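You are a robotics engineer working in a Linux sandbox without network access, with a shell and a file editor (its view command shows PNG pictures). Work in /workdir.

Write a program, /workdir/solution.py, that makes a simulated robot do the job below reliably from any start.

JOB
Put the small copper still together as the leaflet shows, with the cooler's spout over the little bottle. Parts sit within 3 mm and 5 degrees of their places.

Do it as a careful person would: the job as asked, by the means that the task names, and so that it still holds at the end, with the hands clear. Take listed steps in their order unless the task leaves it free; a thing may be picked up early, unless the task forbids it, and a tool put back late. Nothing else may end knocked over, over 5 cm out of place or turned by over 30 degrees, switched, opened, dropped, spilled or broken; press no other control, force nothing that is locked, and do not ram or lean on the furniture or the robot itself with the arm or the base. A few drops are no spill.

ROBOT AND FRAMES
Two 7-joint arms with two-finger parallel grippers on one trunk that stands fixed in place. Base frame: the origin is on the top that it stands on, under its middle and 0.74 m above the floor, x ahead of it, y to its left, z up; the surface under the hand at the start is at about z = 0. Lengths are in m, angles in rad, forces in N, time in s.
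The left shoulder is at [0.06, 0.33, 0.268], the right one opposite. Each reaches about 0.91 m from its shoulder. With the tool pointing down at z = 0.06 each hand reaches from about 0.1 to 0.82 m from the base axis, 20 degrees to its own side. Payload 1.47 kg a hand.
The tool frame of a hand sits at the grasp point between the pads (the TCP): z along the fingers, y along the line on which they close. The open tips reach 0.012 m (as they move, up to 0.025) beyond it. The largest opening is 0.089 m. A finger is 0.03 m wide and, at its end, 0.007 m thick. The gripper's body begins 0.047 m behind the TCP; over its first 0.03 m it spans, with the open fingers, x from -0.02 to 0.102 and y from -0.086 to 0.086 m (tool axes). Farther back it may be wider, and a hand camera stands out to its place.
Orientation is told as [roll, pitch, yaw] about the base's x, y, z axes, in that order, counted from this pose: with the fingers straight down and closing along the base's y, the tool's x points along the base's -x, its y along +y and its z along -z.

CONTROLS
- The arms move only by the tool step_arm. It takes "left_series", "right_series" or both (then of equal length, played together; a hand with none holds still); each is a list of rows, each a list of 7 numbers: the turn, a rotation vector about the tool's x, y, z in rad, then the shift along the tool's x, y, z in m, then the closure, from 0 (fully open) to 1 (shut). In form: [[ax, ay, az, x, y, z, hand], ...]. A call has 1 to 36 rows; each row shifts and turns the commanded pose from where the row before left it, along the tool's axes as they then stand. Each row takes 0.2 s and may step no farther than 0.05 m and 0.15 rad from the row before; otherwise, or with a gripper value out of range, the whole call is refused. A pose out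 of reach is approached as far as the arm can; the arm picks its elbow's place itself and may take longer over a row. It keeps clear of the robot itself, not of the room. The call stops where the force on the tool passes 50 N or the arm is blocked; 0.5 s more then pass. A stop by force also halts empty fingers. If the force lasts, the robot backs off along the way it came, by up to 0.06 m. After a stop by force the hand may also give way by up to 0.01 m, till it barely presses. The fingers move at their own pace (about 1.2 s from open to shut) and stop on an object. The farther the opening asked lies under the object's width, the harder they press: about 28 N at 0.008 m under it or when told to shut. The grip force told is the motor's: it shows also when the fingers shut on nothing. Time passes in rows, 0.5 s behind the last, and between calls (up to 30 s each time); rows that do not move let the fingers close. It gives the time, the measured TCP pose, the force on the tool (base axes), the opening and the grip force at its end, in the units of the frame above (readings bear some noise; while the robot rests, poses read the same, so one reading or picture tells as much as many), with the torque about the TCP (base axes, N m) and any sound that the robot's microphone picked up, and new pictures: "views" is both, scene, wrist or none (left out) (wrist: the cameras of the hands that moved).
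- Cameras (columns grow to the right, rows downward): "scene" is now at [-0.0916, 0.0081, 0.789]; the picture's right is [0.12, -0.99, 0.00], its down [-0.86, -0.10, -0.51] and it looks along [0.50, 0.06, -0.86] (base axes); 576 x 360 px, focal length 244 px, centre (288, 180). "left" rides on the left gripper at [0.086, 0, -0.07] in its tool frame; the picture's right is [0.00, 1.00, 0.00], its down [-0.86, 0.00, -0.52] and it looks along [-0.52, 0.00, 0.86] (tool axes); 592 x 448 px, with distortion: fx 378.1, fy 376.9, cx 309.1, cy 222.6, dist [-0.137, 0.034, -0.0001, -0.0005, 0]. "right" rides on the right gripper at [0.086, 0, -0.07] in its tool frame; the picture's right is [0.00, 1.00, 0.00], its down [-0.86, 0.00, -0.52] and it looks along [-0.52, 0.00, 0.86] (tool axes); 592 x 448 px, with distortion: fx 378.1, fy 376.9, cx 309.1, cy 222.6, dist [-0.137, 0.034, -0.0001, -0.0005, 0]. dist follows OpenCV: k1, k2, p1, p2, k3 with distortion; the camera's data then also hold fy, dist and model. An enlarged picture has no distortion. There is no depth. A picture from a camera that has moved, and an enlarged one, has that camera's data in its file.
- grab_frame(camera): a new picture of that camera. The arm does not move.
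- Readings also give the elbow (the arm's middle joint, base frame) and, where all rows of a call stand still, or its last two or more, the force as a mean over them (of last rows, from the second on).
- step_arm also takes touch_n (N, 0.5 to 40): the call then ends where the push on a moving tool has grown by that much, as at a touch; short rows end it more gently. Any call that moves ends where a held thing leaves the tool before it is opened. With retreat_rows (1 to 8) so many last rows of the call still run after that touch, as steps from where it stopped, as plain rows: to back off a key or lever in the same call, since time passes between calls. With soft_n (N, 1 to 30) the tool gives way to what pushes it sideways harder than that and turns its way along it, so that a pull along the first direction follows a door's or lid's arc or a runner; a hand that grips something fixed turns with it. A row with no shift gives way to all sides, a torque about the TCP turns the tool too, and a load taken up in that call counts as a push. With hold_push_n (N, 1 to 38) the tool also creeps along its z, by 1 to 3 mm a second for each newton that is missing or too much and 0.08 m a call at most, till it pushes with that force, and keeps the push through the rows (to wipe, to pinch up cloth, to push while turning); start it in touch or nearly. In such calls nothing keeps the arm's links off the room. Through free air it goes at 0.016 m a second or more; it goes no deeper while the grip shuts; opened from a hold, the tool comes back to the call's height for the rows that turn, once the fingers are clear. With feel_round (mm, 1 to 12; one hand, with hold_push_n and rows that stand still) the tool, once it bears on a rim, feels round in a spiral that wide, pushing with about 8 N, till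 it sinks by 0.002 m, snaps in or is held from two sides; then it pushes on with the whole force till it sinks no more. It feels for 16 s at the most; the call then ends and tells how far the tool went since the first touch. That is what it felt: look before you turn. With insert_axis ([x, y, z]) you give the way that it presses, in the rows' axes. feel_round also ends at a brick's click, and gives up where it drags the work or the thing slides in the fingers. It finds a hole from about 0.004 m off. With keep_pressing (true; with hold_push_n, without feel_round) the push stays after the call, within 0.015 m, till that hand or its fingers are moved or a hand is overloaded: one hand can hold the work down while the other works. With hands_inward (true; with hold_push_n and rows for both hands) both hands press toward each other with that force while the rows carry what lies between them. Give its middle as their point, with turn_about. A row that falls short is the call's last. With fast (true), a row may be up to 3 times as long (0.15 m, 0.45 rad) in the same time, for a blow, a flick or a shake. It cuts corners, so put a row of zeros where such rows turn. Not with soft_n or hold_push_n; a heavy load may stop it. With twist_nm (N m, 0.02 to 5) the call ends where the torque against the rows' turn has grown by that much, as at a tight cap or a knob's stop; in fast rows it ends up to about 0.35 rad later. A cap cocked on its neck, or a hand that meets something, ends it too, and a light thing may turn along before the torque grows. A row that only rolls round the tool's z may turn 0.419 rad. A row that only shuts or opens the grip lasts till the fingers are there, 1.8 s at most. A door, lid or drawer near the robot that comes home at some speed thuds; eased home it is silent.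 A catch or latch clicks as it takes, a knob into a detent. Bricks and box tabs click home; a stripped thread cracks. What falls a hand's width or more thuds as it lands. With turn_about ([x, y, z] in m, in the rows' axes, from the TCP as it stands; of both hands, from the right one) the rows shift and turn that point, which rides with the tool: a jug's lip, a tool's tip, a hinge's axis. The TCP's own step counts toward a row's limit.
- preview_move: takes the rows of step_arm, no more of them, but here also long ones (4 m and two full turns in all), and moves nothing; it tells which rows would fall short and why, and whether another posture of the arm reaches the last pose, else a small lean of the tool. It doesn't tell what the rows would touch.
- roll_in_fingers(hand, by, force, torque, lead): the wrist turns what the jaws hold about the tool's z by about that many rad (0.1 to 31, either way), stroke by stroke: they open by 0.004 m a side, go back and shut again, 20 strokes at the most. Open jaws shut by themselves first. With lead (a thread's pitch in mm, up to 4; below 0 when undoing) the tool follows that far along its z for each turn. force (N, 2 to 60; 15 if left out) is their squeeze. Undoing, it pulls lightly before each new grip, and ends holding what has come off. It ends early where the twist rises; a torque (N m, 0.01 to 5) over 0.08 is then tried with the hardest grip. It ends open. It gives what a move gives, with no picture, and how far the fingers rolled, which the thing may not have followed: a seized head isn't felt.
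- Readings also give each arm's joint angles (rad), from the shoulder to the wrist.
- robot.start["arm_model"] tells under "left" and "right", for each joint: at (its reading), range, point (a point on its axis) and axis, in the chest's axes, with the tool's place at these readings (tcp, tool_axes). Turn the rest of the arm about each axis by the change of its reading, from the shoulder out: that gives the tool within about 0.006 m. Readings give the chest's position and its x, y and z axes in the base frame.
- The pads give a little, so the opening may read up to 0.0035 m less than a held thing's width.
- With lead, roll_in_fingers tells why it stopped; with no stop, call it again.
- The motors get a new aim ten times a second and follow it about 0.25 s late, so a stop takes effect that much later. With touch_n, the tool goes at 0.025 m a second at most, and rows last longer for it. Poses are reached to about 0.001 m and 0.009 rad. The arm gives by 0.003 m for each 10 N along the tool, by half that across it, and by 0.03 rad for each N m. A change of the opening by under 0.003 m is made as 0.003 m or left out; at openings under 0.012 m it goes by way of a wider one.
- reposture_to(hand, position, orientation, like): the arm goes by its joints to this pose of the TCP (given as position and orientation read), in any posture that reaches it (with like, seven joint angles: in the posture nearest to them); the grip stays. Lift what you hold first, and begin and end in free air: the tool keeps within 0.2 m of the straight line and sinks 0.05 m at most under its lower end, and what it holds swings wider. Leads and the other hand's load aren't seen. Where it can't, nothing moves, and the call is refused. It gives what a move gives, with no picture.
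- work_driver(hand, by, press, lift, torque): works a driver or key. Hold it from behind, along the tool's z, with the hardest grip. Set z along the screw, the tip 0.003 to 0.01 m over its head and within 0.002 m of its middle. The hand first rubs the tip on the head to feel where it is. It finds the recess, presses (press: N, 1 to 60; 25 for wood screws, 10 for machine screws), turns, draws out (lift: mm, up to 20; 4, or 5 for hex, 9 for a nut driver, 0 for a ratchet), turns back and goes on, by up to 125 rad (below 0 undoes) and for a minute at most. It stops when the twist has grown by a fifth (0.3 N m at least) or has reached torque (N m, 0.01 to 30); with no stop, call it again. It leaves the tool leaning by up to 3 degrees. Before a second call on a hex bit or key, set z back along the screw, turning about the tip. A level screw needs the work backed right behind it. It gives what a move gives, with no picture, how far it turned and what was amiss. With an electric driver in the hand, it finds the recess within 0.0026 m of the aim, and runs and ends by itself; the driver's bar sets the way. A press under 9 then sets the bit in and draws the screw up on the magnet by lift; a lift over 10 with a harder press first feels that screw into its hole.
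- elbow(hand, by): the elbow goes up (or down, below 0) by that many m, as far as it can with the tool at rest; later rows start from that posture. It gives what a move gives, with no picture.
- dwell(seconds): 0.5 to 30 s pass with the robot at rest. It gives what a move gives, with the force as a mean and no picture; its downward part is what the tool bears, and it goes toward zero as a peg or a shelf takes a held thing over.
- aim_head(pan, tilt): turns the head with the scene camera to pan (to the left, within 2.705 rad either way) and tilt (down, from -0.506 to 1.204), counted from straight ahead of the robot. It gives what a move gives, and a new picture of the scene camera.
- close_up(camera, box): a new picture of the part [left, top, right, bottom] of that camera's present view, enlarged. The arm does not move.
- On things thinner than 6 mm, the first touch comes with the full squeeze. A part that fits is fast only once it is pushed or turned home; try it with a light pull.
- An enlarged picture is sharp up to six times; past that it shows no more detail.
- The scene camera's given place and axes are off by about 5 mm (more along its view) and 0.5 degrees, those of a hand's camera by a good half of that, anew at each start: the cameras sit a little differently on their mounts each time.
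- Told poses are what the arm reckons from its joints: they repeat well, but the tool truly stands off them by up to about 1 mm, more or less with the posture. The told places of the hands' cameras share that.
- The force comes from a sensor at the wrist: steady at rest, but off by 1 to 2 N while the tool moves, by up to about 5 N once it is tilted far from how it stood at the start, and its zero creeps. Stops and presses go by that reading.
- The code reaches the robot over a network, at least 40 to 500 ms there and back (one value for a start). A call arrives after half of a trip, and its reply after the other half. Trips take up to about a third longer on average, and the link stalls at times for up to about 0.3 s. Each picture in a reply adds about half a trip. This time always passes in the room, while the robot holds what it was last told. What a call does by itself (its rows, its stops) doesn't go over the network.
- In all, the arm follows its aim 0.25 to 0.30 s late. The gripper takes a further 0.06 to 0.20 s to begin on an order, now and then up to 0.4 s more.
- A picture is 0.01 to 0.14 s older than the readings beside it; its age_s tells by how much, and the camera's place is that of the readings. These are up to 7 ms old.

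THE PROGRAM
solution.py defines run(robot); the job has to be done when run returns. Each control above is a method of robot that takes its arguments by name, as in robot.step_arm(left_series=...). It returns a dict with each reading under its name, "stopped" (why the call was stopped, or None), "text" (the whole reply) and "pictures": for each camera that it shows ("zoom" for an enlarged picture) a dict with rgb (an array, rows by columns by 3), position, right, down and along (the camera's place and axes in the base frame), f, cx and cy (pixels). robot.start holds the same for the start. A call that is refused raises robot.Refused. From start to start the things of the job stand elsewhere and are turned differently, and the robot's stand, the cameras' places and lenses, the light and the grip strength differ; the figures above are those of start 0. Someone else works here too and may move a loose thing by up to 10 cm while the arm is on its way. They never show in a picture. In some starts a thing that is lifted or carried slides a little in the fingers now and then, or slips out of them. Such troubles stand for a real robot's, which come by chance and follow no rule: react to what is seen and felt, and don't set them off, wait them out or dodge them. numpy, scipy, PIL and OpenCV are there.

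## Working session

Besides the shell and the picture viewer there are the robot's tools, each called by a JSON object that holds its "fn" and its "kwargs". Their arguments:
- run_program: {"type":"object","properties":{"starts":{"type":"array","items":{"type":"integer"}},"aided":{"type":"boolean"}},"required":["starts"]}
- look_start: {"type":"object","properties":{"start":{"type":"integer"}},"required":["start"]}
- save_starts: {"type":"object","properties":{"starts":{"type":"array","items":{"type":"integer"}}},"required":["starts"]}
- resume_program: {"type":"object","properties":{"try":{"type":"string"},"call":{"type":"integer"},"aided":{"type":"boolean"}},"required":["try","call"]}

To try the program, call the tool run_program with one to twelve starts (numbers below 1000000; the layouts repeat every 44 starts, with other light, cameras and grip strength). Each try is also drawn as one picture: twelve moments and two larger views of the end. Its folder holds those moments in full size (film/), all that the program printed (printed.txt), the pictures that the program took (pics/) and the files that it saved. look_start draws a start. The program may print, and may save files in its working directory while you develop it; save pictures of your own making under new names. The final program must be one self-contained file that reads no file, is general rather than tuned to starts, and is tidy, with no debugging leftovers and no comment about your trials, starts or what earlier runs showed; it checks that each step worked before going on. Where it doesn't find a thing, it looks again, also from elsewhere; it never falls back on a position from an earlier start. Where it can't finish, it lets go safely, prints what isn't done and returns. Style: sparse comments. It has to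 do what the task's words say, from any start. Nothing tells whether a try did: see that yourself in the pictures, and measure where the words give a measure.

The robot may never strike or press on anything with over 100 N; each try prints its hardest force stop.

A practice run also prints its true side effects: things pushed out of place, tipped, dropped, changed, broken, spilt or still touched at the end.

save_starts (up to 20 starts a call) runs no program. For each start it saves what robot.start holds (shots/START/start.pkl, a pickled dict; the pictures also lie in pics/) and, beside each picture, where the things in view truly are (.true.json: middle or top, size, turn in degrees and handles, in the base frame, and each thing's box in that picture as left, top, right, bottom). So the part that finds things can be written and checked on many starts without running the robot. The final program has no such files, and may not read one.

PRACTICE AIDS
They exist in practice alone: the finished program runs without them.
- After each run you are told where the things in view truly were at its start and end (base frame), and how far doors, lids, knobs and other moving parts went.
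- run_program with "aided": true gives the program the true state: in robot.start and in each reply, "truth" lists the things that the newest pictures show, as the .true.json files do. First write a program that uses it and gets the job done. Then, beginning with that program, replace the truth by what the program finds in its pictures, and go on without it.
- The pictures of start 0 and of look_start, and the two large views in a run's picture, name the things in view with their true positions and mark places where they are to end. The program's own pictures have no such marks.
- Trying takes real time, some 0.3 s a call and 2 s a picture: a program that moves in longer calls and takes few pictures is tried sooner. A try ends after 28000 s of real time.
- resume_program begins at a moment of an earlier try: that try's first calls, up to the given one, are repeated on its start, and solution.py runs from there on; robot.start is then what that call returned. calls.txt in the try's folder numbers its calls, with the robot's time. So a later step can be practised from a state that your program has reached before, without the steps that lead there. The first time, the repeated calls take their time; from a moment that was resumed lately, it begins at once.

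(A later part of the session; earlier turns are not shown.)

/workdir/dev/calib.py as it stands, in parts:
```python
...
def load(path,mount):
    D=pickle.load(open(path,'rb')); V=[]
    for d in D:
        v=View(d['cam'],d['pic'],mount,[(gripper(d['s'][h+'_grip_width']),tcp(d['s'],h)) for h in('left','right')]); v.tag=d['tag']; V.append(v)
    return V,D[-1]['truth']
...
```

```bash
cd /workdir && tail -42 runs/034_start75/log.txt | cut -c1-260; for s in 57 77 79 80 81 83 89; do echo "== $s"; grep -E "REPOST|TRAVEL|STOP|NOTE|STAGING|False|lost|NOT|None|MISFITS|lower (inf|[0-9][0-9])|MOVED|GONE" runs/034_start$s/log.txt | grep -v TOUCH | cut -c1-200; done
```

```text
 679 117     go l 1  (250 -152 125) lean 0 to 134 cam -105 off [ 0.1  0.3 -0.9] mm [ 0.   0.1 -0. ] deg F [-0.2 -0.4  0. ] w16.4 
 689 118     go l 30  (359 74 320) lean 0 to -180 cam -105 off [-0.1 -1.8  1. ] mm [ 0.2 -0.2 -0.2] deg F [ 0.  -0.1 -0.9] w16.4 
 692 120   gauge #34 head sup 0.48 in tool [0.2 1.  1.3] mm [-0.6  0.5 -0. ] deg  |err [-0.1 -0.3 -1. ] tilt 0 yaw -82.0
 692 120   seat [ 0.8 -0.3  0. ] mm [0. 0. 0.] deg
 694 121     go l 1  (360 73 321) lean 1 to -157 cam -105 off [ 0.  -0.   0.7] mm [-0.2 -0.  -0.2] deg F [ 0.  -0.1 -0.8] w16.4 
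 697 122     go l 1 {'touch_n': 5} (360 73 285) lean 1 to -157 cam -105 off [-0.3  0.6 -0.6] mm [-0.1  0.1  0.3] deg F [-0.3  0.1 -0.6] w16.4 
 703 123       STOP step_arm stopped in row 16 (left hand): TOUCH
 703 123     go l 17 {'touch_n': 4} (360 73 260) lean 1 to -157 cam -105 off [ 0.5 -0.   5.2] mm [-0.1  0.1 -0.2] deg F [-0.2  0.4  0.5] w16.4 SHORT
 703 123   lower -0.8 [ 0.5 -0.  -0.8] mm [-0.1  0.1 -0.2] deg F [-0.2  0.4  0.5]
 704 124     grip l 38 ->38.0 F [-0.1  0.   0.1]
 707 125     go l 2 {'touch_n': 12} (360 73 340) lean 1 to -157 cam -105 off [0.1 0.  0.2] mm [-0.  -0.1 -0. ] deg F [-0.3 -0.1 -0.2] w38.0 
 713 127     go l 18  (280 550 400) lean 0 to -180 cam -94 off [-2.6 -0.6  1.3] mm [0.2 0.1 0.2] deg F [-0.2  0.2  0.1] w38.0 
 714 128   refine #36 head sup 0.50 0.32 (360.7 73.3 182.3) tilt 0.0 to -168 moved [ 0.2 -0.4  0.8] mm [ 0.1 -0.1  0. ] deg  |err [-0.3 -0.7  0.3] tilt 0 yaw -83.0
 714 128 PUT head True misfit 0.51 [ 1.3 -0.8  0. ] mm [ 0.  -0.  -0.2] deg
 716 129 stock STAND 0.59 0.5 pipe 0.91 cool 0.95 bott 1.16 head 0.88 | undone 3
 741 129     preview refused l at (276 84 109) lean 49 to 88 cam -146 of 36 left hand would fall short: row 28 (row 28: the arm would meet the robot's body; short by 0.032 m and 0.122 rad; another posture of the arm reaches the last pose)
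 742 129 PLAN bottle 26s l w28 c5.7 pick (189 -222 34) lean 21 to 149 cam -178 place (300 289 49) lean 75 to 75 cam -105 STAGING bottle
 743 130     grip l 36 ->35.3 F [-0.3  0.2  0.2]
 749 131     go l 30  (165 -208 104) lean 21 to 149 cam -178 off [ 0.7  0.8 -0.3] mm [-0.1 -0.  -0.1] deg F [-0.1  0.4  0.3] w35.3 
 751 132   refine #39 bottle sup 0.72 0.66 (226.0 -227.4 15.2) tilt 89.2 to 178 moved [-1.1 -1.2 -1.1] mm [ 0.1  4.2 -1.3] deg  |err [-1.  -1.3  1.6] tilt 90 yaw -92.0
 753 133     grip l 48 ->48.1 F [-0.2  0.1  0.3]
 754 134     go l 1  (174 -210 97) lean 18 to 141 cam -179 off [ 0.1 -0.6  0.4] mm [ 0.3 -0.1  0.3] deg F [-0.1  0.   0.4] w48.1 
 757 135     go l 2 {'touch_n': 5} (189 -222 35) lean 18 to 141 cam -179 off [-0.6 -0.1 -0.2] mm [-0.2 -0.1 -0.2] deg F [-0.3  0.1  0.2] w48.1 
 759 136     grip l 0 ->28.1 F [-0.2  0.   0.2]
 760 137     go l 1  (189 -222 65) lean 18 to 141 cam -179 off [-0.1  0.5  0.1] mm [0.1 0.  0. ] deg F [-0.2  0.1 -0.1] w28.1 
 791 140     ELBOW miss 319 room 42 [241.  514.1 417. ] [-0.9  0.9  0.3  2.1 -2.6 -1.3  0.3]
 791 140     go l 84  (300 289 104) lean 75 to 75 cam -105 off [-0.4 -0.5  0.9] mm [-0.3 -0.1  0.4] deg F [-2.7 -0.2  0. ] w28.1 
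 795 142   gauge #40 bottle sup 0.32 in tool [0.  0.7 0.4] mm [-0.2  0.1 -0.6] deg  |err [ 0.3 -0.5  2. ] tilt 1 yaw -10.0
 797 143     grip l 0 ->28.1 F [-2.8 -0.4  0. ]
 809 145       STOP step_arm stopped in row 3 (left hand): the arm was blocked (hand on something outside)
 809 145     go l 71 {'touch_n': 4} (300 288 0) lean 75 to 75 cam -105 off [ 0.  -1.6 52.7] mm [ 0.1 -0.3 -0.2] deg F [-2.6 -0.4  0.2] w28.1 SHORT
 811 146     grip l 48 ->47.5 F [-2.5 -0.3  0.4]
 815 147     go l 2 {'touch_n': 12} (318 357 72) lean 75 to 75 cam -107 off [-0.6  0.5 -0.1] mm [0.  0.  0.2] deg F [-2.5 -0.2  0.2] w47.5 
 819 148   TRAVEL FAILED left (280 550 400) lean 0 to -180 cam -94 [-0.8  1.   0.2  1.9 -2.6 -1.4  0.3]
 828 149     go l 9 {'touch_n': 8} (248 427 142) lean 75 to 75 cam -106 off [ 1.1 -0.3  0.1] mm [ 0.   0.  -0.1] deg F [-2.6 -0.3  0.2] w47.5 
 829 149   TRAVEL FAILED left (280 550 400) lean 0 to -180 cam -94 [-1.   0.8  0.1  2.  -2.8 -1.6  0.2]
 836 150     go l 7 {'touch_n': 8} (249 357 212) lean 75 to 75 cam -106 off [-0.2 -0.5 -0.6] mm [ 0.1 -0.   0. ] deg F [-2.8 -0.4  0.6] w47.5 
 840 150   TRAVEL FAILED left (280 550 400) lean 0 to -180 cam -94 [-1.   0.5  0.2  2.3 -2.7 -1.6  0.3]
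 845 151     go l 7 {'touch_n': 8} (249 286 282) lean 75 to 75 cam -106 off [-0.3  0.5 -0.1] mm [0. 0. 0.] deg F [-2.7 -0.1  0.4] w47.5 
 847 151   TRAVEL FAILED left (280 550 400) lean 0 to -180 cam -94 [-0.9  0.2  0.3  2.4 -2.5 -1.7  0.3]
 849 151   TRAVEL FAILED left (280 550 400) lean 0 to -180 cam -94 [-0.9  0.2  0.3  2.4 -2.5 -1.7  0.3]
 849 151 end t 416.7
== 57
 956 195 MISFITS 0.18 0.35 0.54 0.76 0.45 0.21 0.45 0.16
== 77
1004 197 MISFITS 0.35 0.51 0.51 0.52 0.37 0.13 0.57 0.19
== 79
 953 194 MISFITS 0.17 0.34 0.75 0.53 0.20 0.11 0.32 0.41
== 80
 980 202 MISFITS 0.19 0.20 0.38 0.18 0.20 0.24 0.21 0.42
== 81
 751 125 PLAN bottle 33s l w28 c5.4 pick (186 -57 34) lean 18 to -152 cam 178 place (289 439 49) lean 75 to 105 cam -75 STAGING bottle
1107 218 MISFITS 0.25 0.27 0.39 0.36 0.30 0.28 0.53 0.26
== 83
1048 202 MISFITS 0.18 0.22 0.39 0.26 0.41 0.26 0.23 0.19
== 89
 785 116   TRAVEL FAILED left (368 36 271) lean 90 to 60 cam 60 [ 0.8  0.4  0.6  2.2 -1.3  0.5  2.1]
 793 116   TRAVEL FAILED left (368 36 271) lean 90 to 60 cam 60 [ 0.8  0.4  0.6  2.2 -1.3  0.5  2.1]
 810 117   TRAVEL FAILED left (151 -205 92) lean 28 to 135 cam -22 [ 0.8  0.4  0.6  2.2 -1.3  0.5  2.1]
 814 117   TRAVEL FAILED left (151 -205 92) lean 28 to 135 cam -22 [ 0.8  0.4  0.6  2.2 -1.3  0.5  2.1]
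 817 117   TRAVEL FAILED left (151 -205 122) lean 28 to 136 cam -22 [ 0.8  0.4  0.6  2.2 -1.3  0.5  2.1]
 821 117   TRAVEL FAILED left (151 -205 122) lean 28 to 136 cam -22 [ 0.8  0.4  0.6  2.2 -1.3  0.5  2.1]
 846 125 PUT head False misfit 123.08 [-176.9 -243.6 -143.2] mm [ -30.7 -112.2   -4.3] deg
 958 145   TRAVEL FAILED left (280 550 400) lean 0 to -180 cam -94 [-0.3  0.8  0.3  2.1 -2.  -1.5  0.3]
 968 146   TRAVEL FAILED left (280 550 400) lean 0 to -180 cam -94 [-0.5  0.5  0.3  2.4 -2.1 -1.6  0.3]
 975 147   TRAVEL FAILED left (280 550 400) lean 0 to -180 cam -94 [-0.4  0.2  0.4  2.4 -1.9 -1.6  0.5]
 982 148   TRAVEL FAILED left (280 550 400) lean 0 to -180 cam -94 [-0.3  0.1  0.5  2.3 -1.7 -1.6  0.8]
 982 148     REPOSTURE left [-0.3  0.1  0.5  2.3 -1.7 -1.6  0.8]
1116 151 PLAN bottle 126s l w28 c9.0 pick (208 -290 35) lean 13 to 113 cam 1 place (407 225 47) lean 0 to -31 cam 45 STAGING bottle
1314 157 PLAN bottle 173s l w28 c9.9 pick (202 -291 33) lean 18 to 37 cam 175 place (402 220 46) lean 15 to 45 cam -135 STAGING bottle
1476 187 PLAN bottle 19s l w28 c4.4 pick (402 214 46) lean 30 to -136 cam -135 place (367 162 46) lean 60 to 60 cam -120 STAGING bottle
1857 282 MISFITS 0.18 0.16 0.25 0.38 0.19 0.30 0.23 0.13
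```

View /workdir/runs/034_start75/film.png

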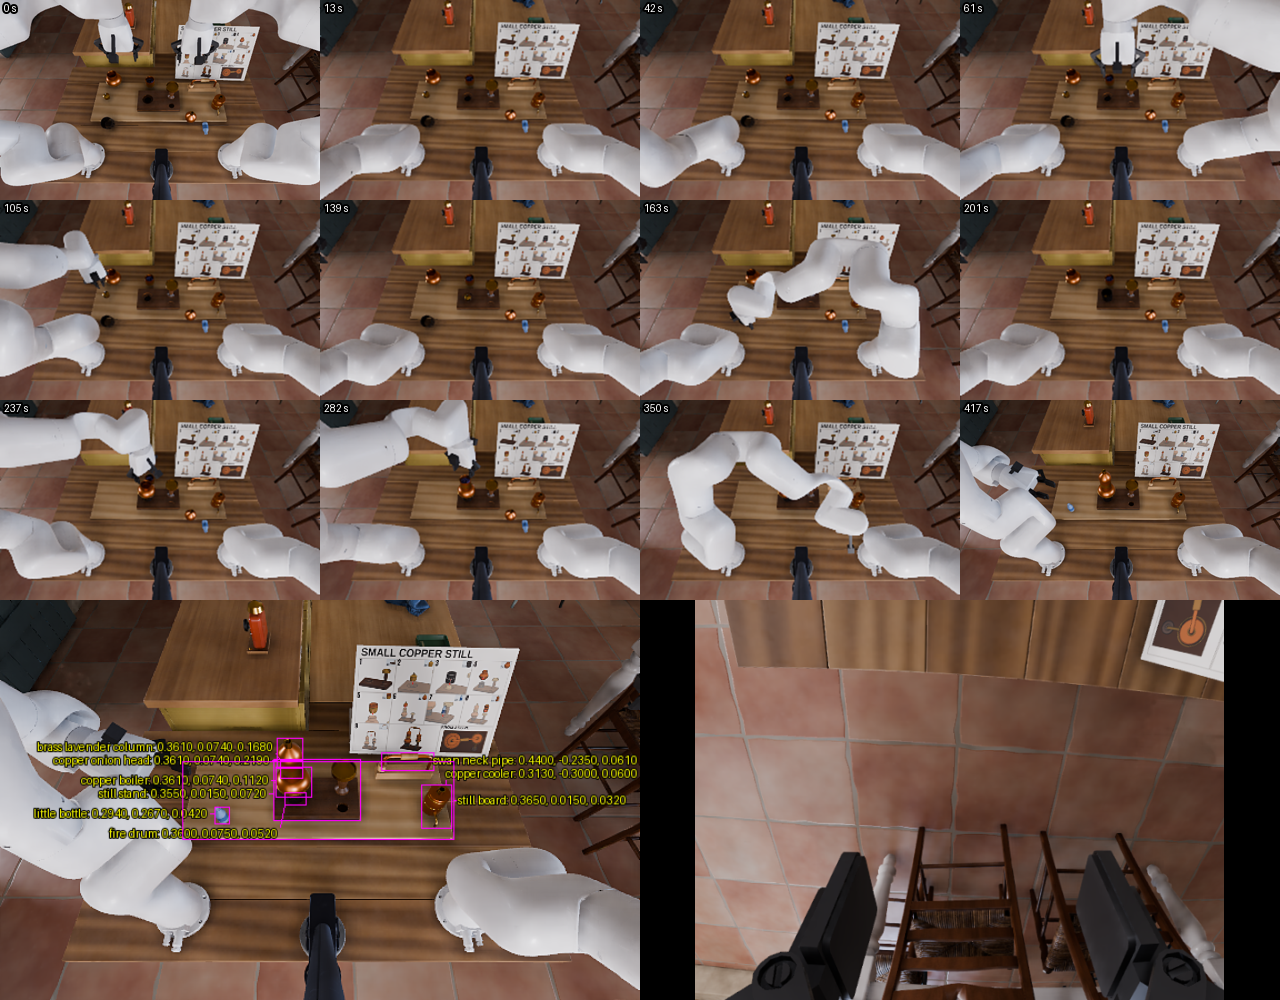

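```bash
cd /workdir && cat src/e_arm.py; grep -n "" runs/034_start89/log.txt | sed -n '125,200p' | cut -c1-240
```

```text
# ---------------------------------------------------------------- kinematics

HOME = np.array([0, -0.6, -0.45, 2, -0.27, 1.7, -2.1])


class Arm:
    def __init__(self, start, hand):
        model = start["arm_model"][hand]
        chest = frame(start["chest position"], np.array(start["chest axes"]).T)
        self.rest, self.limits = np.array(model["at"]), np.array(model["range"]).T
        self.points, self.axes = apply(chest, model["point"]), unit(model["axis"] @ chest[:3, :3].T)
        self.tool = tool_pose(start, hand)
        self.twists = np.zeros((7, 4, 4))
        self.twists[:, :3, :3] = np.cross(np.eye(3), self.axes[:, None])
        self.twists[:, :3, 3] = np.cross(self.points, self.axes)
        self.shoulder, _, _, elbow, wrist, _, flange = self.points
        knee = wrist + 0.18 * self.axes[4] * np.sign(self.axes[4] @ (elbow - wrist))
        runs = [(0, self.shoulder - 0.06 * self.axes[1], self.shoulder + 0.06 * self.axes[1], 0.056),
                (2, self.shoulder, elbow, 0.064), (3, elbow, knee, 0.075), (3, knee, wrist, 0.058),
                (4, wrist - 0.06 * self.axes[5], wrist + 0.06 * self.axes[5], 0.045),
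                (5, flange - 0.13 * self.tool[:3, 2], flange, 0.045)]
        table = np.array([[link, *centre, radius] for link, a, b, radius in runs for centre in spaced(a, b, 0.045)])
        self.link, self.centres, self.radii = table[:, 0].astype(int), table[:, 1:4], table[:, 4]

    def links(self, joints):
        turn = (joints - self.rest)[..., None, None]
        moves = np.eye(4) + np.sin(turn) * self.twists + (1 - np.cos(turn)) * (self.twists @ self.twists)
        for i in range(1, 7):
            moves[..., i, :, :] = moves[..., i - 1, :, :] @ moves[..., i, :, :]
        return moves

    def balls(self, joints):
        moves = self.links(joints)[..., self.link, :3, :]
        centres = (moves[..., :3] @ self.centres[..., None])[..., 0] + moves[..., 3]
        return np.concatenate([centres, np.broadcast_to(self.radii[:, None], centres.shape[:-1] + (1,))], -1)

    def solve(self, poses, joints, rounds, homing=0):
        """Joint angles for a list of tool poses, and whether they reach. The last joint isn't limited.

        The joints move as little as they can, as the robot's do. In the first homing rounds the elbow is drawn up.
        """
        joints = np.array(np.broadcast_to(joints, (len(poses), 7)))
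        for i in range(rounds + 1):
            moves = self.links(joints)
            tool = moves[:, 6] @ self.tool
            error = np.concatenate([poses[:, :3, 3] - tool[:, :3, 3],
                                    0.3 * rotvec(poses[:, :3, :3] @ np.swapaxes(tool[:, :3, :3], 1, 2))], -1)
            if i == rounds:
                return joints, np.linalg.norm(error, axis=-1) < 3 * MM
            axes = (moves[..., :3, :3] @ self.axes[..., None])[..., 0]
            points = (moves[..., :3, :3] @ self.points[..., None])[..., 0] + moves[..., :3, 3]
            transposed = np.concatenate([np.cross(axes, tool[:, None, :3, 3] - points), 0.3 * axes], -1)
            jacobian = np.swapaxes(transposed, 1, 2)
            ease = (i < homing) * ((HOME - joints) * [0, 0.15, 0.06, 0, 0.04, 0, 0])[..., None]
            step = ease + transposed @ np.linalg.solve(jacobian @ transposed + 2e-4 * np.eye(6),
                                                       error[..., None] - jacobian @ ease)
            joints += step[..., 0] / np.maximum(np.abs(step).max(1) / 0.35, 1)
            joints[:, :6] = np.clip(joints[:, :6], *self.limits[:, :6])

    def follow(self, path, joints):
        """Joint angles along a path of tool poses, or None if it can't be followed."""
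        track = []
        for pose in path:
            (joints,), (reached,) = self.solve(pose[None], joints, 4)
            if not reached:
                return None
            track.append(joints)
        return np.array(track)

    def slack(self, joints):
        return np.minimum(joints - self.limits[0], self.limits[1] - joints).min(-1)


def tool_pose(reading, hand):
    return frame(reading[hand + "_position"],
                 Rotation.from_euler("xyz", reading[hand + "_orientation"]).as_matrix() @ DOWNWARD)
125: 752 108 PLAN head 55s l w58 c7.7 pick (152 -205 37) lean 28 to 135 cam -22 place (368 36 216) lean 90 to 60 cam 60
126: 753 109     grip l 66 ->66.1 F [ 0.1 -0.1  0.2]
127: 760 110     ELBOW miss 385 room 60 [116.  228.  541.9] [ 0.8  0.3  0.8  2.3 -1.1  0.5  2. ]
128: 760 110     go l 29  (127 -180 103) lean 28 to 135 cam -22 off [-2.1 -0.2  0.7] mm [-0.  0.  0.] deg F [0.6 0.9 0.9] w66.1 
129: 762 111   refine #33 head sup 0.48 0.28 (184.2 -220.7 40.2) tilt 116.2 to 158 moved [-0.2 -0.2  0.3] mm [-0.  -0.3 -0.2] deg  |err [ 1.3 -0.4 -0.1] tilt 115 yaw 64.0
130: 763 112     grip l 78 ->78.0 F [0.6 0.9 1. ]
131: 764 113     go l 1  (130 -183 94) lean 28 to 135 cam -22 off [-0.3  0.4 -0. ] mm [-0.1 -0.1 -0.2] deg F [0.5 1.1 0.8] w78.0 
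132: 767 114     go l 2 {'touch_n': 5} (151 -205 37) lean 28 to 135 cam -22 off [ 0.4 -0.1 -0.1] mm [-0.  -0.1  0.2] deg F [0.2 0.9 0.9] w78.0 
133: 770 115     grip l 0 ->57.7 F [0.2 1.  1.1]
134: 772 116     go l 1  (152 -205 67) lean 28 to 136 cam -22 off [ 0.6 -0.4  0.3] mm [0. 0. 0.] deg F [ 0.2  1.1 -0.1] w57.7 
135: 785 116   TRAVEL FAILED left (368 36 271) lean 90 to 60 cam 60 [ 0.8  0.4  0.6  2.2 -1.3  0.5  2.1]
136: 793 116   TRAVEL FAILED left (368 36 271) lean 90 to 60 cam 60 [ 0.8  0.4  0.6  2.2 -1.3  0.5  2.1]
137: 806 117     grip l 0 ->57.7 F [ 0.2  1.  -0.1]
138: 807 117     preview refused l at (152 -205 87) lean 28 to 135 cam -22 of 7 left hand would fall short: row ..4 (row 3: the arm would meet the other arm; short by 0.006 m and 0.0 rad; no clear posture reaches the last pose from here; it
139: 808 117     preview refused l at (152 -205 89) lean 28 to 136 cam -22 of 7 left hand would fall short: row ..2 (row 1: the arm would meet the other arm; short by 0.008 m and 0.0 rad; no clear posture reaches the last pose from here; it
140: 809 117     preview refused l at (151 -205 92) lean 28 to 135 cam -22 of 11 left hand would fall short: row 8 (row 8: the arm would meet the other arm; short by 0.004 m and 0.0 rad; no clear posture reaches the last pose from here; it 
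141: 810 117     preview refused l at (151 -205 92) lean 28 to 135 cam -22 of 10 left hand would fall short: row 9 (row 9: the arm would meet the other arm; short by 0.01 m and 0.0 rad; no clear posture reaches the last pose from here; it d
142: 810 117   TRAVEL FAILED left (151 -205 92) lean 28 to 135 cam -22 [ 0.8  0.4  0.6  2.2 -1.3  0.5  2.1]
143: 811 117     preview refused l at (152 -205 87) lean 28 to 135 cam -22 of 7 left hand would fall short: row ..4 (row 3: the arm would meet the other arm; short by 0.006 m and 0.0 rad; no clear posture reaches the last pose from here; it
144: 812 117     preview refused l at (152 -205 89) lean 28 to 136 cam -22 of 7 left hand would fall short: row ..2 (row 1: the arm would meet the other arm; short by 0.008 m and 0.0 rad; no clear posture reaches the last pose from here; it
145: 813 117     preview refused l at (151 -205 92) lean 28 to 135 cam -22 of 11 left hand would fall short: row 8 (row 8: the arm would meet the other arm; short by 0.004 m and 0.0 rad; no clear posture reaches the last pose from here; it 
146: 814 117     preview refused l at (151 -205 92) lean 28 to 135 cam -22 of 10 left hand would fall short: row 9 (row 9: the arm would meet the other arm; short by 0.01 m and 0.0 rad; no clear posture reaches the last pose from here; it d
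147: 814 117   TRAVEL FAILED left (151 -205 92) lean 28 to 135 cam -22 [ 0.8  0.4  0.6  2.2 -1.3  0.5  2.1]
148: 815 117     preview refused l at (152 -205 89) lean 28 to 136 cam -22 of 7 left hand would fall short: row ..4 (row 1: the arm would meet the other arm; short by 0.008 m and 0.0 rad; no clear posture reaches the last pose from here; it
149: 816 117     preview refused l at (152 -205 100) lean 28 to 136 cam -22 of 8 left hand would fall short: row ..5 (row 3: the arm would meet the other arm; short by 0.02 m and 0.0 rad; no clear posture reaches the last pose from here; it
150: 816 117     preview refused l at (151 -205 122) lean 28 to 136 cam -22 of 10 left hand would fall short: row 9 (row 9: the arm would meet the other arm; short by 0.018 m and 0.0 rad; no clear posture reaches the last pose from here; it
151: 817 117     preview refused l at (151 -205 122) lean 28 to 136 cam -22 of 12 left hand would fall short: row 9 (row 9: the arm would meet the other arm; short by 0.008 m and 0.0 rad; no clear posture reaches the last pose from here; it
152: 817 117   TRAVEL FAILED left (151 -205 122) lean 28 to 136 cam -22 [ 0.8  0.4  0.6  2.2 -1.3  0.5  2.1]
153: 818 117     preview refused l at (152 -205 89) lean 28 to 136 cam -22 of 7 left hand would fall short: row ..4 (row 1: the arm would meet the other arm; short by 0.008 m and 0.0 rad; no clear posture reaches the last pose from here; it
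154: 819 117     preview refused l at (152 -205 100) lean 28 to 136 cam -22 of 8 left hand would fall short: row ..5 (row 3: the arm would meet the other arm; short by 0.02 m and 0.0 rad; no clear posture reaches the last pose from here; it
155: 820 117     preview refused l at (151 -205 122) lean 28 to 136 cam -22 of 10 left hand would fall short: row 9 (row 9: the arm would meet the other arm; short by 0.018 m and 0.0 rad; no clear posture reaches the last pose from here; it
156: 821 117     preview refused l at (151 -205 122) lean 28 to 136 cam -22 of 12 left hand would fall short: row 9 (row 9: the arm would meet the other arm; short by 0.008 m and 0.0 rad; no clear posture reaches the last pose from here; it
157: 821 117   TRAVEL FAILED left (151 -205 122) lean 28 to 136 cam -22 [ 0.8  0.4  0.6  2.2 -1.3  0.5  2.1]
158: 823 118     grip l 0 ->57.7 F [ 0.1  1.  -0.2]
159: 829 119       STOP step_arm stopped in row 23 (left hand): TOUCH
160: 829 119     go l 45 {'touch_n': 4} (152 -205 0) lean 28 to 136 cam -22 off [-1.7 -1.  36.7] mm [0. 0. 0.] deg F [0.4 1.  0.8] w57.7 SHORT
161: 831 120     grip l 78 ->77.7 F [0.4 1.1 0.6]
162: 834 121     go l 2 {'touch_n': 12} (125 -181 103) lean 28 to 136 cam -22 off [ 0.4  1.1 -0.5] mm [0. 0. 0.] deg F [0.4 1.  1.2] w77.7 
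163: 842 123     go l 29  (280 550 400) lean 0 to -180 cam -94 off [ 2.8 -1.8  0.9] mm [ 0.1  0.3 -0.1] deg F [-0.1  0.3 -0.2] w77.7 
164: 842 123     reposture left [ 0.9 -1.1 -0.7  1.9 -0.7  2.1 -1.5]
165: 846 125   refine #34 head sup 0.45 0.41 (184.0 -219.3 39.1) tilt 116.3 to 161 moved [ 0.8  2.6 -1. ] mm [-1.1  0.4  2.3] deg  |err [ 0.6 -1.6 -1.3] tilt 115 yaw 64.0
166: 846 125 PUT head False misfit 123.08 [-176.9 -243.6 -143.2] mm [ -30.7 -112.2   -4.3] deg
167: 848 126 stock STAND 0.59 0.5 pipe 0.98 cool 1.06 bott 1.18 head 0.83 colu 0.98 | undone 4
168: 859 126     preview refused r at (145 -207 29) lean 71 to 164 cam -26 of 32 right hand would fall short: row 31 (row 31: the arm would meet the robot's body; short by 0.034 m and 0.0 rad; no clear posture reaches the last pose from her
169: 861 126     preview refused r at (145 -207 29) lean 71 to 164 cam -26 of 33 right hand would fall short: row 32 (row 32: the arm would meet the robot's body; short by 0.034 m and 0.0 rad; no clear posture reaches the last pose from her
170: 882 126 PLAN head 34s l w58 c9.6 pick (157 -207 39) lean 29 to 136 cam 161 place (364 37 208) lean 90 to 75 cam -105
171: 883 127     grip l 66 ->65.5 F [0.  0.2 0. ]
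172: 891 128     go l 29  (131 -182 105) lean 29 to 136 cam 161 off [-2.9  1.1 -2.3] mm [-0.  -0.3 -0.3] deg F [0.4 0.9 0.8] w65.5 
173: 893 129   refine #37 head sup 0.49 0.30 (183.1 -218.5 39.8) tilt 114.9 to 161 moved [-0.9  0.8  0.7] mm [ 0.8  1.3 -0.6] deg  |err [-0.5 -0.3  0.3] tilt 115 yaw 64.0
174: 895 130     grip l 78 ->77.7 F [0.3 0.9 0.7]
175: 896 131     go l 1  (136 -185 98) lean 27 to 135 cam 161 off [ 0.4  0.  -0.1] mm [ 0.1  0.2 -0.1] deg F [0.3 1.2 0.9] w77.7 
176: 899 132     go l 2 {'touch_n': 5} (157 -206 41) lean 27 to 135 cam 161 off [-0.1 -0.3  0. ] mm [ 0.1  0.2 -0.1] deg F [0.1 0.9 0.9] w77.7 
177: 901 133     grip l 0 ->57.7 F [0.  1.  1.3]
178: 903 134     go l 1  (157 -206 71) lean 27 to 134 cam 161 off [-0.3  0.7 -0.4] mm [ 0.  -0.  -0.1] deg F [ 0.4  1.  -0.3] w57.7 
179: 931 137     go l 96  (364 37 263) lean 90 to 75 cam -105 off [ 0.1 -0.2 -0. ] mm [ 0.2 -0.2 -0.3] deg F [ 1.4  4.5 -0.4] w57.7 
180: 935 139   gauge #38 head sup 0.53 in tool [0.2 0.2 2.4] mm [-0.   0.2 -0. ] deg  |err [ 0.1 -1.   0.4] tilt 1 yaw 168.0
181: 935 139   seat [0.1 0.  0. ] mm [0. 0. 0.] deg
182: 938 140     go l 1  (365 39 263) lean 90 to 75 cam -112 off [-0.1 -0.2 -0.3] mm [ 0.1 -0.1  0.2] deg F [ 1.3  4.6 -0.2] w57.7 
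183: 941 141     go l 1 {'touch_n': 5} (365 39 227) lean 90 to 75 cam -112 off [-0.1  0.   0.1] mm [ 0.   0.3 -0.3] deg F [ 1.6  4.7 -0.3] w57.7 
184: 947 142       STOP step_arm stopped in row 15 (left hand): TOUCH
185: 947 142     go l 17 {'touch_n': 4} (365 39 202) lean 90 to 75 cam -112 off [-0.2  0.1  6.8] mm [-0.4 -0.1  0.2] deg F [1.5 4.5 0.9] w57.7 SHORT
186: 947 142   lower 0.8 [-0.2  0.1  0.8] mm [-0.4 -0.1  0.2] deg F [1.5 4.5 0.9]
187: 949 143     grip l 78 ->77.7 F [1.5 4.6 0.6]
188: 953 144     go l 2 {'touch_n': 12} (384 112 209) lean 90 to 75 cam 142 off [ 0.1 -0.5  0.2] mm [ 0.  -0.1  0.1] deg F [1.4 4.6 0.5] w77.7 
189: 958 145   TRAVEL FAILED left (280 550 400) lean 0 to -180 cam -94 [-0.3  0.8  0.3  2.1 -2.  -1.5  0.3]
190: 966 146     go l 9 {'touch_n': 8} (314 182 279) lean 90 to 75 cam 150 off [ 1.  -0.6 -0.2] mm [ 0.   0.1 -0.2] deg F [1.4 4.8 0.6] w77.7 
191: 968 146   TRAVEL FAILED left (280 550 400) lean 0 to -180 cam -94 [-0.5  0.5  0.3  2.4 -2.1 -1.6  0.3]
192: 974 147     go l 7 {'touch_n': 8} (315 111 349) lean 90 to 75 cam 148 off [-0.3 -0.2  0.2] mm [-0.   0.  -0.1] deg F [1.6 4.9 0.7] w77.7 
193: 975 147   TRAVEL FAILED left (280 550 400) lean 0 to -180 cam -94 [-0.4  0.2  0.4  2.4 -1.9 -1.6  0.5]
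194: 981 148     go l 7 {'touch_n': 8} (315 41 419) lean 90 to 75 cam 144 off [ 0.1 -0.5  0.3] mm [ 0.  -0.  -0.1] deg F [1.4 4.8 0.4] w77.7 
195: 982 148   TRAVEL FAILED left (280 550 400) lean 0 to -180 cam -94 [-0.3  0.1  0.5  2.3 -1.7 -1.6  0.8]
196: 982 148     REPOSTURE left [-0.3  0.1  0.5  2.3 -1.7 -1.6  0.8]
197: 988 150   refine #40 head sup 0.45 0.52 (360.9 24.2 182.3) tilt 0.0 to -144 moved [-0.  -0.1 -0.9] mm [0.4 0.1 0. ] deg  |err [-0.1 -0.8  0.3] tilt 0 yaw 168.0
198: 988 150 PUT head True misfit 0.04 [-0.  -0.1  0. ] mm [-0.   0.  75.2] deg
199: 990 151 stock STAND 0.60 0.6 pipe 0.97 cool 1.06 bott 1.15 head 0.77 | undone 3
200:1116 151 PLAN bottle 126s l w28 c9.0 pick (208 -290 35) lean 13 to 113 cam 1 place (407 225 47) lean 0 to -31 cam 45 STAGING bottle
```

```bash
cd /workdir && sed -n 245,334p src/h_plan.py; sed -n 40,62p src/g_world.py; grep -n "^ROBOT\|^FURNITURE\|^TABLE\|^BOARD\|^CAMERA\|^LEAFLET" -A3 src/b_models.py | head -60
```

```text
        """The path to the part, if the arm can take it there and on to its goal, and whether it can take it at all."""
        part, hand, width, rig = transfer.part, transfer.hand, transfer.width, self.rig
        taking = self.placing(transfer, self.world.poses[part], 0)[::-1]
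        for path, onward, joints in islice(self.routes(hand, rig.joints(hand), [rig.tool(hand), *taking],
                                                       min(width + GAPE, FULL_OPENING)), 3):
            if rig.allows(hand, np.concatenate([path, onward])):
                stops = [taking[-1], *self.placing(transfer, transfer.goal)]
                carries = islice(self.routes(hand, joints, stops, width, part, transfer.grasp), 3)
                done = any(rig.allows(hand, np.concatenate([path, onward, *carry])) for *carry, _ in carries)
                return path if done else None, True
        return None, False

    def choose(self, part, goals, any_spin, limit=np.inf, **options):
        """The easiest transfer that the arm can do, with the path to the part. Ends like failed ones are skipped."""
        blamed = []
        for transfer in self.transfers(part, goals, any_spin, **options) if len(goals) else ():
            if len(blamed) >= 36 or transfer.cost > limit:
                break
            hand, ends = transfer.hand, (self.world.poses[part] @ transfer.grasp, transfer.goal @ transfer.grasp)
            if all(sum(share for side, pose, share in blamed
                       if side == hand and np.all(np.less(apart(end, pose), (0.06, 0.33)))) < 1 for end in ends):
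                path, takes = self.rehearse(transfer)
                if path is not None:
                    return transfer, path
                blamed += [(hand, ends[0], 0.34 if takes else 1), (hand, ends[1], float(takes))]
        return None

    def way_round(self, part, spots):
        """How far a part is carried if it gets to its seat by way of each spot."""
        return sum(np.linalg.norm(spots - pose[:3, 3], axis=-1)
                   for pose in (self.world.poses[part], self.world.seat(part)))

    def free_spots(self, part, count):
        """Level, open places to set a part down, the roomiest near its way first."""
        spots = apply(self.world.board, lattice(np.arange(-0.15, 0.18, 0.015), np.arange(-0.42, 0.42, 0.015),
                                                [0]).reshape(-1, 3)) * [1, 1, 0]
        levels = self.world.ground(spots[:, None] + (part.shape.radius + 0.01) * around(np.arange(0, 6.3, 0.5)))
        spots[:, 2] = levels[:, 0]
        spots = spots[(np.ptp(levels, axis=1) == 0) & (levels[:, 0] < PLATE_TOP * MM)]
        things = [thing for thing in self.world.things(part) if thing[0] not in (FURNITURE, BOARD)]
        posts = np.pad(spots[:, None] + np.outer([0.02, 0.06, 0.12], UP), ((0, 0), (0, 0), (0, 1)))
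        room = clearance(posts, things, 0.2)
        merit = np.minimum(room, 0.13) - 0.1 * self.way_round(part, spots)
        chosen = []
        for i in np.argsort(-merit):
            if room[i] > np.abs(part.shape.bounds[:, :2]).max() + 0.02 and all(
                    np.linalg.norm(spots[i] - spot) > 0.09 for spot in chosen):
                chosen.append(spots[i])
        return np.array(chosen[:count]).reshape(-1, 3)

    def put_aside(self, part, limit=np.inf):
        """A transfer that stands a part in an open place, or the pipe in its holder."""
        if part is PIPE:
            return self.choose(part, (self.world.board @ PIPE_IN_HOLDER)[None], False, limit)
        spots = self.free_spots(part, 6)
        return self.choose(part, frame(spots), True, limit, surcharges=self.way_round(part, spots) - 0.5)

    def plan(self, part):
        """The next transfer that gets a part to its seat: straight there, or first to a better stance on the table."""
        blocker, seat = self.world.in_the_way(part), self.world.seat(part)[None]
        if blocker:
            return self.put_aside(blocker)
        return (self.choose(part, seat, part.round, 6) or (part is not PIPE and self.put_aside(part, 7.5))
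                or self.choose(part, seat, part.round, 10) or self.lay_better(part)
                or self.choose(part, seat, part.round) or self.make_room(part))

    def lay_better(self, part):
        """A transfer that lays a part in an open place, turned so that it is easy to take it further from there."""
        pose, lies, onward_costs = self.world.poses[part], [], []
        any_spin = pose[2, :3] @ SEATS[part][2, :3] < (0.7 if part.round else -0.3)
        stance = frame(axes=rot([0, np.pi / 2, 0]) if any_spin else pose[:3, :3]) @ frame(-part.shape.middle)
        spots = self.free_spots(part, 5)
        for (spot, way), turn in product(zip(spots, self.way_round(part, spots)), SPINS[::3]):
            self.world.poses[part], = rested(part.shape, shifted(turn @ stance, spot)[None], self.world.ground)
            goals = self.world.seat(part)[None] if part is PIPE else frame(spot[None])
            for onward in islice(self.transfers(part, goals, part is not PIPE), 1):
                lies.append(self.world.poses[part])
                onward_costs.append(onward.cost + 2 * way)
        self.world.poses[part] = pose
        lies = np.array(lies)
        return (self.choose(part, lies, any_spin, surcharges=onward_costs) or len(part.spans) and
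                self.choose(part, lies, any_spin, surcharges=onward_costs, ways=crosswise_grasps))

    def make_room(self, part):
        """A transfer that takes away the loose part that stands closest to this one."""
        balls = carried(self.world.poses[part], part.shape.balls)
        gaps = {other: clearance(balls, [(other.shape, pose)], 0.1) for other, pose in self.world.poses.items()
                if other not in (part, PIPE) and self.world.misfit(other) > 3}
        nearest = min(gaps, key=gaps.get, default=None)
        return nearest and gaps[nearest] < 0.08 and self.put_aside(nearest)
    return best


class World:
    def __init__(self):
        self.board = self.stand = self.leaflet = None
        self.poses, self.matches, self.former = {}, {}, {part: [] for part in PARTS}
        self.random = np.random.default_rng(0)

    def things(self, without=None):
        found = list(ROBOT)
        if self.board is not None:
            found += [(STAND, self.stand)] + [(shape, self.board) for shape in (FURNITURE, BOARD, HOLDER)]
        if self.leaflet is not None:
            found += [(LEAFLET_FACE, self.leaflet @ LEAFLET_LEAN), (LEAFLET_BACK, self.leaflet)]
        return found + [(part.shape, pose) for part, pose in self.poses.items() if part is not without]

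    def in_front(self, part):
        return [(STAND, self.stand), (HOLDER, self.board)] + [
            (other.shape, pose) for other, pose in self.poses.items() if other is not part]

    def ground(self, points):
        height = np.zeros(points.shape[:-1])
6:BOARD_TOP, PLATE_TOP = 12, 34
7-FIRE_WELL, BOTTLE_WELL, CUP = (4.6, 59.9), (-36.3, -70.1), (21.9, -70.1)
8-
9-# The stand's frame lies on the table under its middle, with x along its short side, from the bottle to the cup.
--
15:BOARD = Shape(Block((-115.5, -360, 0), (134.5, 360, BOARD_TOP)))
16:TABLE = np.array([[-400, -570], [285, 580]]) * MM
17:FURNITURE = Shape(Block((-800, -1000, -100), (900, 1000, 0)), Block((286, 10, 0), (900, 600, 100)),
18-                  Block((264, 0, 92), (900, 600, 138)), Block((480, -1000, 0), (900, 1000, 500)))
19-HOLDER = Shape(Block((69, -331, BOARD_TOP), (102, -171, 42.5)),
20-               Lathe([(0, 42), (10, 42), (10, 64), (0, 64)], "www", (85, -184, 0)))
--
23:LEAFLET_FACE, LEAFLET_BACK = Shape(Block((0, -212, 0), (40, 212, 283))), Shape(Block((96, -212, 0), (195, 212, 267)))
24:LEAFLET_LEAN = frame(axes=rot([0, 0.35, 0]))
25-
26-# The robot's own fixed parts, in the base frame.
27-TRUNK = Shape(Lathe([(0, 0), (52, 0), (52, 100), (0, 100)], "www"), Block((-40, -30, 60), (62, 30, 140)),
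--
31:ROBOT = (TRUNK, np.eye(4)), (MAST, np.eye(4))
32-
33-
34-def bend(centre, radius, start, end, plane):
--
120:CAMERA = Shape(Block((66, -26, -104), (112, 26, -50)), Block((35, -16, -135), (95, 16, -85)))
121-FULL_OPENING, GAPE = 0.089, 0.008
122-
123-
```

```bash
cd /workdir && sed -n 1,110p src/a_geometry.py; cat dev/ed.py; python3 -c "
import pickle;s=pickle.load(open('shots/0/start.pkl','rb'));print(s['arm_model']['left']['range'])"
```

```text
"""Puts the small copper still together in the order of its leaflet."""
from contextlib import suppress
from copy import copy
from dataclasses import dataclass
from functools import cached_property, lru_cache
from itertools import islice, product

import cv2
import numpy as np
from scipy.ndimage import gaussian_filter, map_coordinates, maximum_filter
from scipy.spatial.distance import cdist
from scipy.spatial.transform import Rotation

MM = 0.001
UP = np.array([0.0, 0.0, 1.0])
DOWNWARD = np.diag([-1.0, 1.0, -1.0])


# ---------------------------------------------------------------- frames

def unit(v):
    v = np.asarray(v, float)
    return v / np.maximum(np.linalg.norm(v, axis=-1, keepdims=True), 1e-12)


def rot(vector):
    return Rotation.from_rotvec(vector).as_matrix()


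def rotvec(matrix):
    return Rotation.from_matrix(matrix).as_rotvec()


def frame(position=(0, 0, 0), axes=np.eye(3)):
    position, axes = np.asarray(position, float), np.asarray(axes, float)
    out = np.zeros(np.broadcast_shapes(position.shape[:-1], axes.shape[:-2]) + (4, 4))
    out[..., :3, :3], out[..., :3, 3], out[..., 3, 3] = axes, position, 1
    return out


def apply(pose, points):
    return np.asarray(points) @ np.swapaxes(pose[..., :3, :3], -1, -2) + (
        pose[:3, 3] if pose.ndim == 2 else pose[..., None, :3, 3])


def inverse(pose):
    back = np.swapaxes(pose[..., :3, :3], -1, -2)
    return frame(-(back @ pose[..., :3, 3:])[..., 0], back)


def shifted(pose, by):
    return frame(pose[..., :3, 3] + by, pose[..., :3, :3])


def spin(angle):
    return frame(axes=rot(np.multiply.outer(angle, UP)))


def swing(a, b):
    """The smallest rotation that takes direction a to direction b."""
    axis = np.cross(a, b)
    sine = np.linalg.norm(axis, axis=-1, keepdims=True)
    axis = np.where(sine < 1e-9, [1.0, 0, 0], unit(axis))
    return rot(axis * np.arctan2(sine, np.sum(a * b, axis=-1, keepdims=True)))


def angle_between(a, b):
    return np.arccos(np.clip(np.sum(unit(a) * unit(b), axis=-1), -1, 1))


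def apart(a, b):
    """Distance and angle between two poses."""
    return np.linalg.norm(a[:3, 3] - b[:3, 3]), np.linalg.norm(rotvec(a[:3, :3].T @ b[:3, :3]))


def wrap(angle):
    return (angle + np.pi) % (2 * np.pi) - np.pi


def heading(v):
    return np.arctan2(v[..., 1], v[..., 0])


def around(angle):
    return np.stack([np.cos(angle), np.sin(angle), np.zeros_like(angle)], -1)


def to_polyline(points, corners):
    """Distance of points to each piece of a polyline."""
    start, along = corners[:-1], np.diff(corners, axis=0)
    offset = points[..., None, :] - start
    share = np.clip(np.sum(offset * along, -1) / np.sum(along ** 2, -1), 0, 1)
    return np.linalg.norm(offset - share[..., None] * along, axis=-1)


def lattice(*axes):
    return np.stack(np.meshgrid(*axes, indexing="ij"), -1)


def ramp(x, low, high):
    return np.clip((x - low) / (high - low), 0, 1)


def spaced(a, b, pitch):
    count = max(1, int(round(np.linalg.norm(b - a) / pitch)))
    return a + np.outer((np.arange(count) + 0.5) / count, b - a)


# ---------------------------------------------------------------- solids
# Each gives its signed distance, balls (x, y, z, radius) that stand for it in collision checks, and its edges as
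def sub(f,a,b):
    f=f if '/' in f else __import__('glob').glob('/workdir/src/%s_*.py'%f)[0]
    s=open(f).read(); assert s.count(a)==1,(f,a,s.count(a)); open(f,'w').write(s.replace(a,b))
def between(f,a,b,new):
    f=f if '/' in f else __import__('glob').glob('/workdir/src/%s_*.py'%f)[0]
    s=open(f).read(); assert s.count(a)==1,(f,a,s.count(a)); i=s.index(a); j=s.index(b,i) if b else len(s); open(f,'w').write(s[:i]+new+s[j:])
[[-3.05433, 3.05433], [-2.02458, 2.05949], [-3.05433, 3.05433], [-0.05236, 3.15905], [-3.05433, 3.05433], [-1.65806, 3.10669], [-3.05433, 3.05433]]
```

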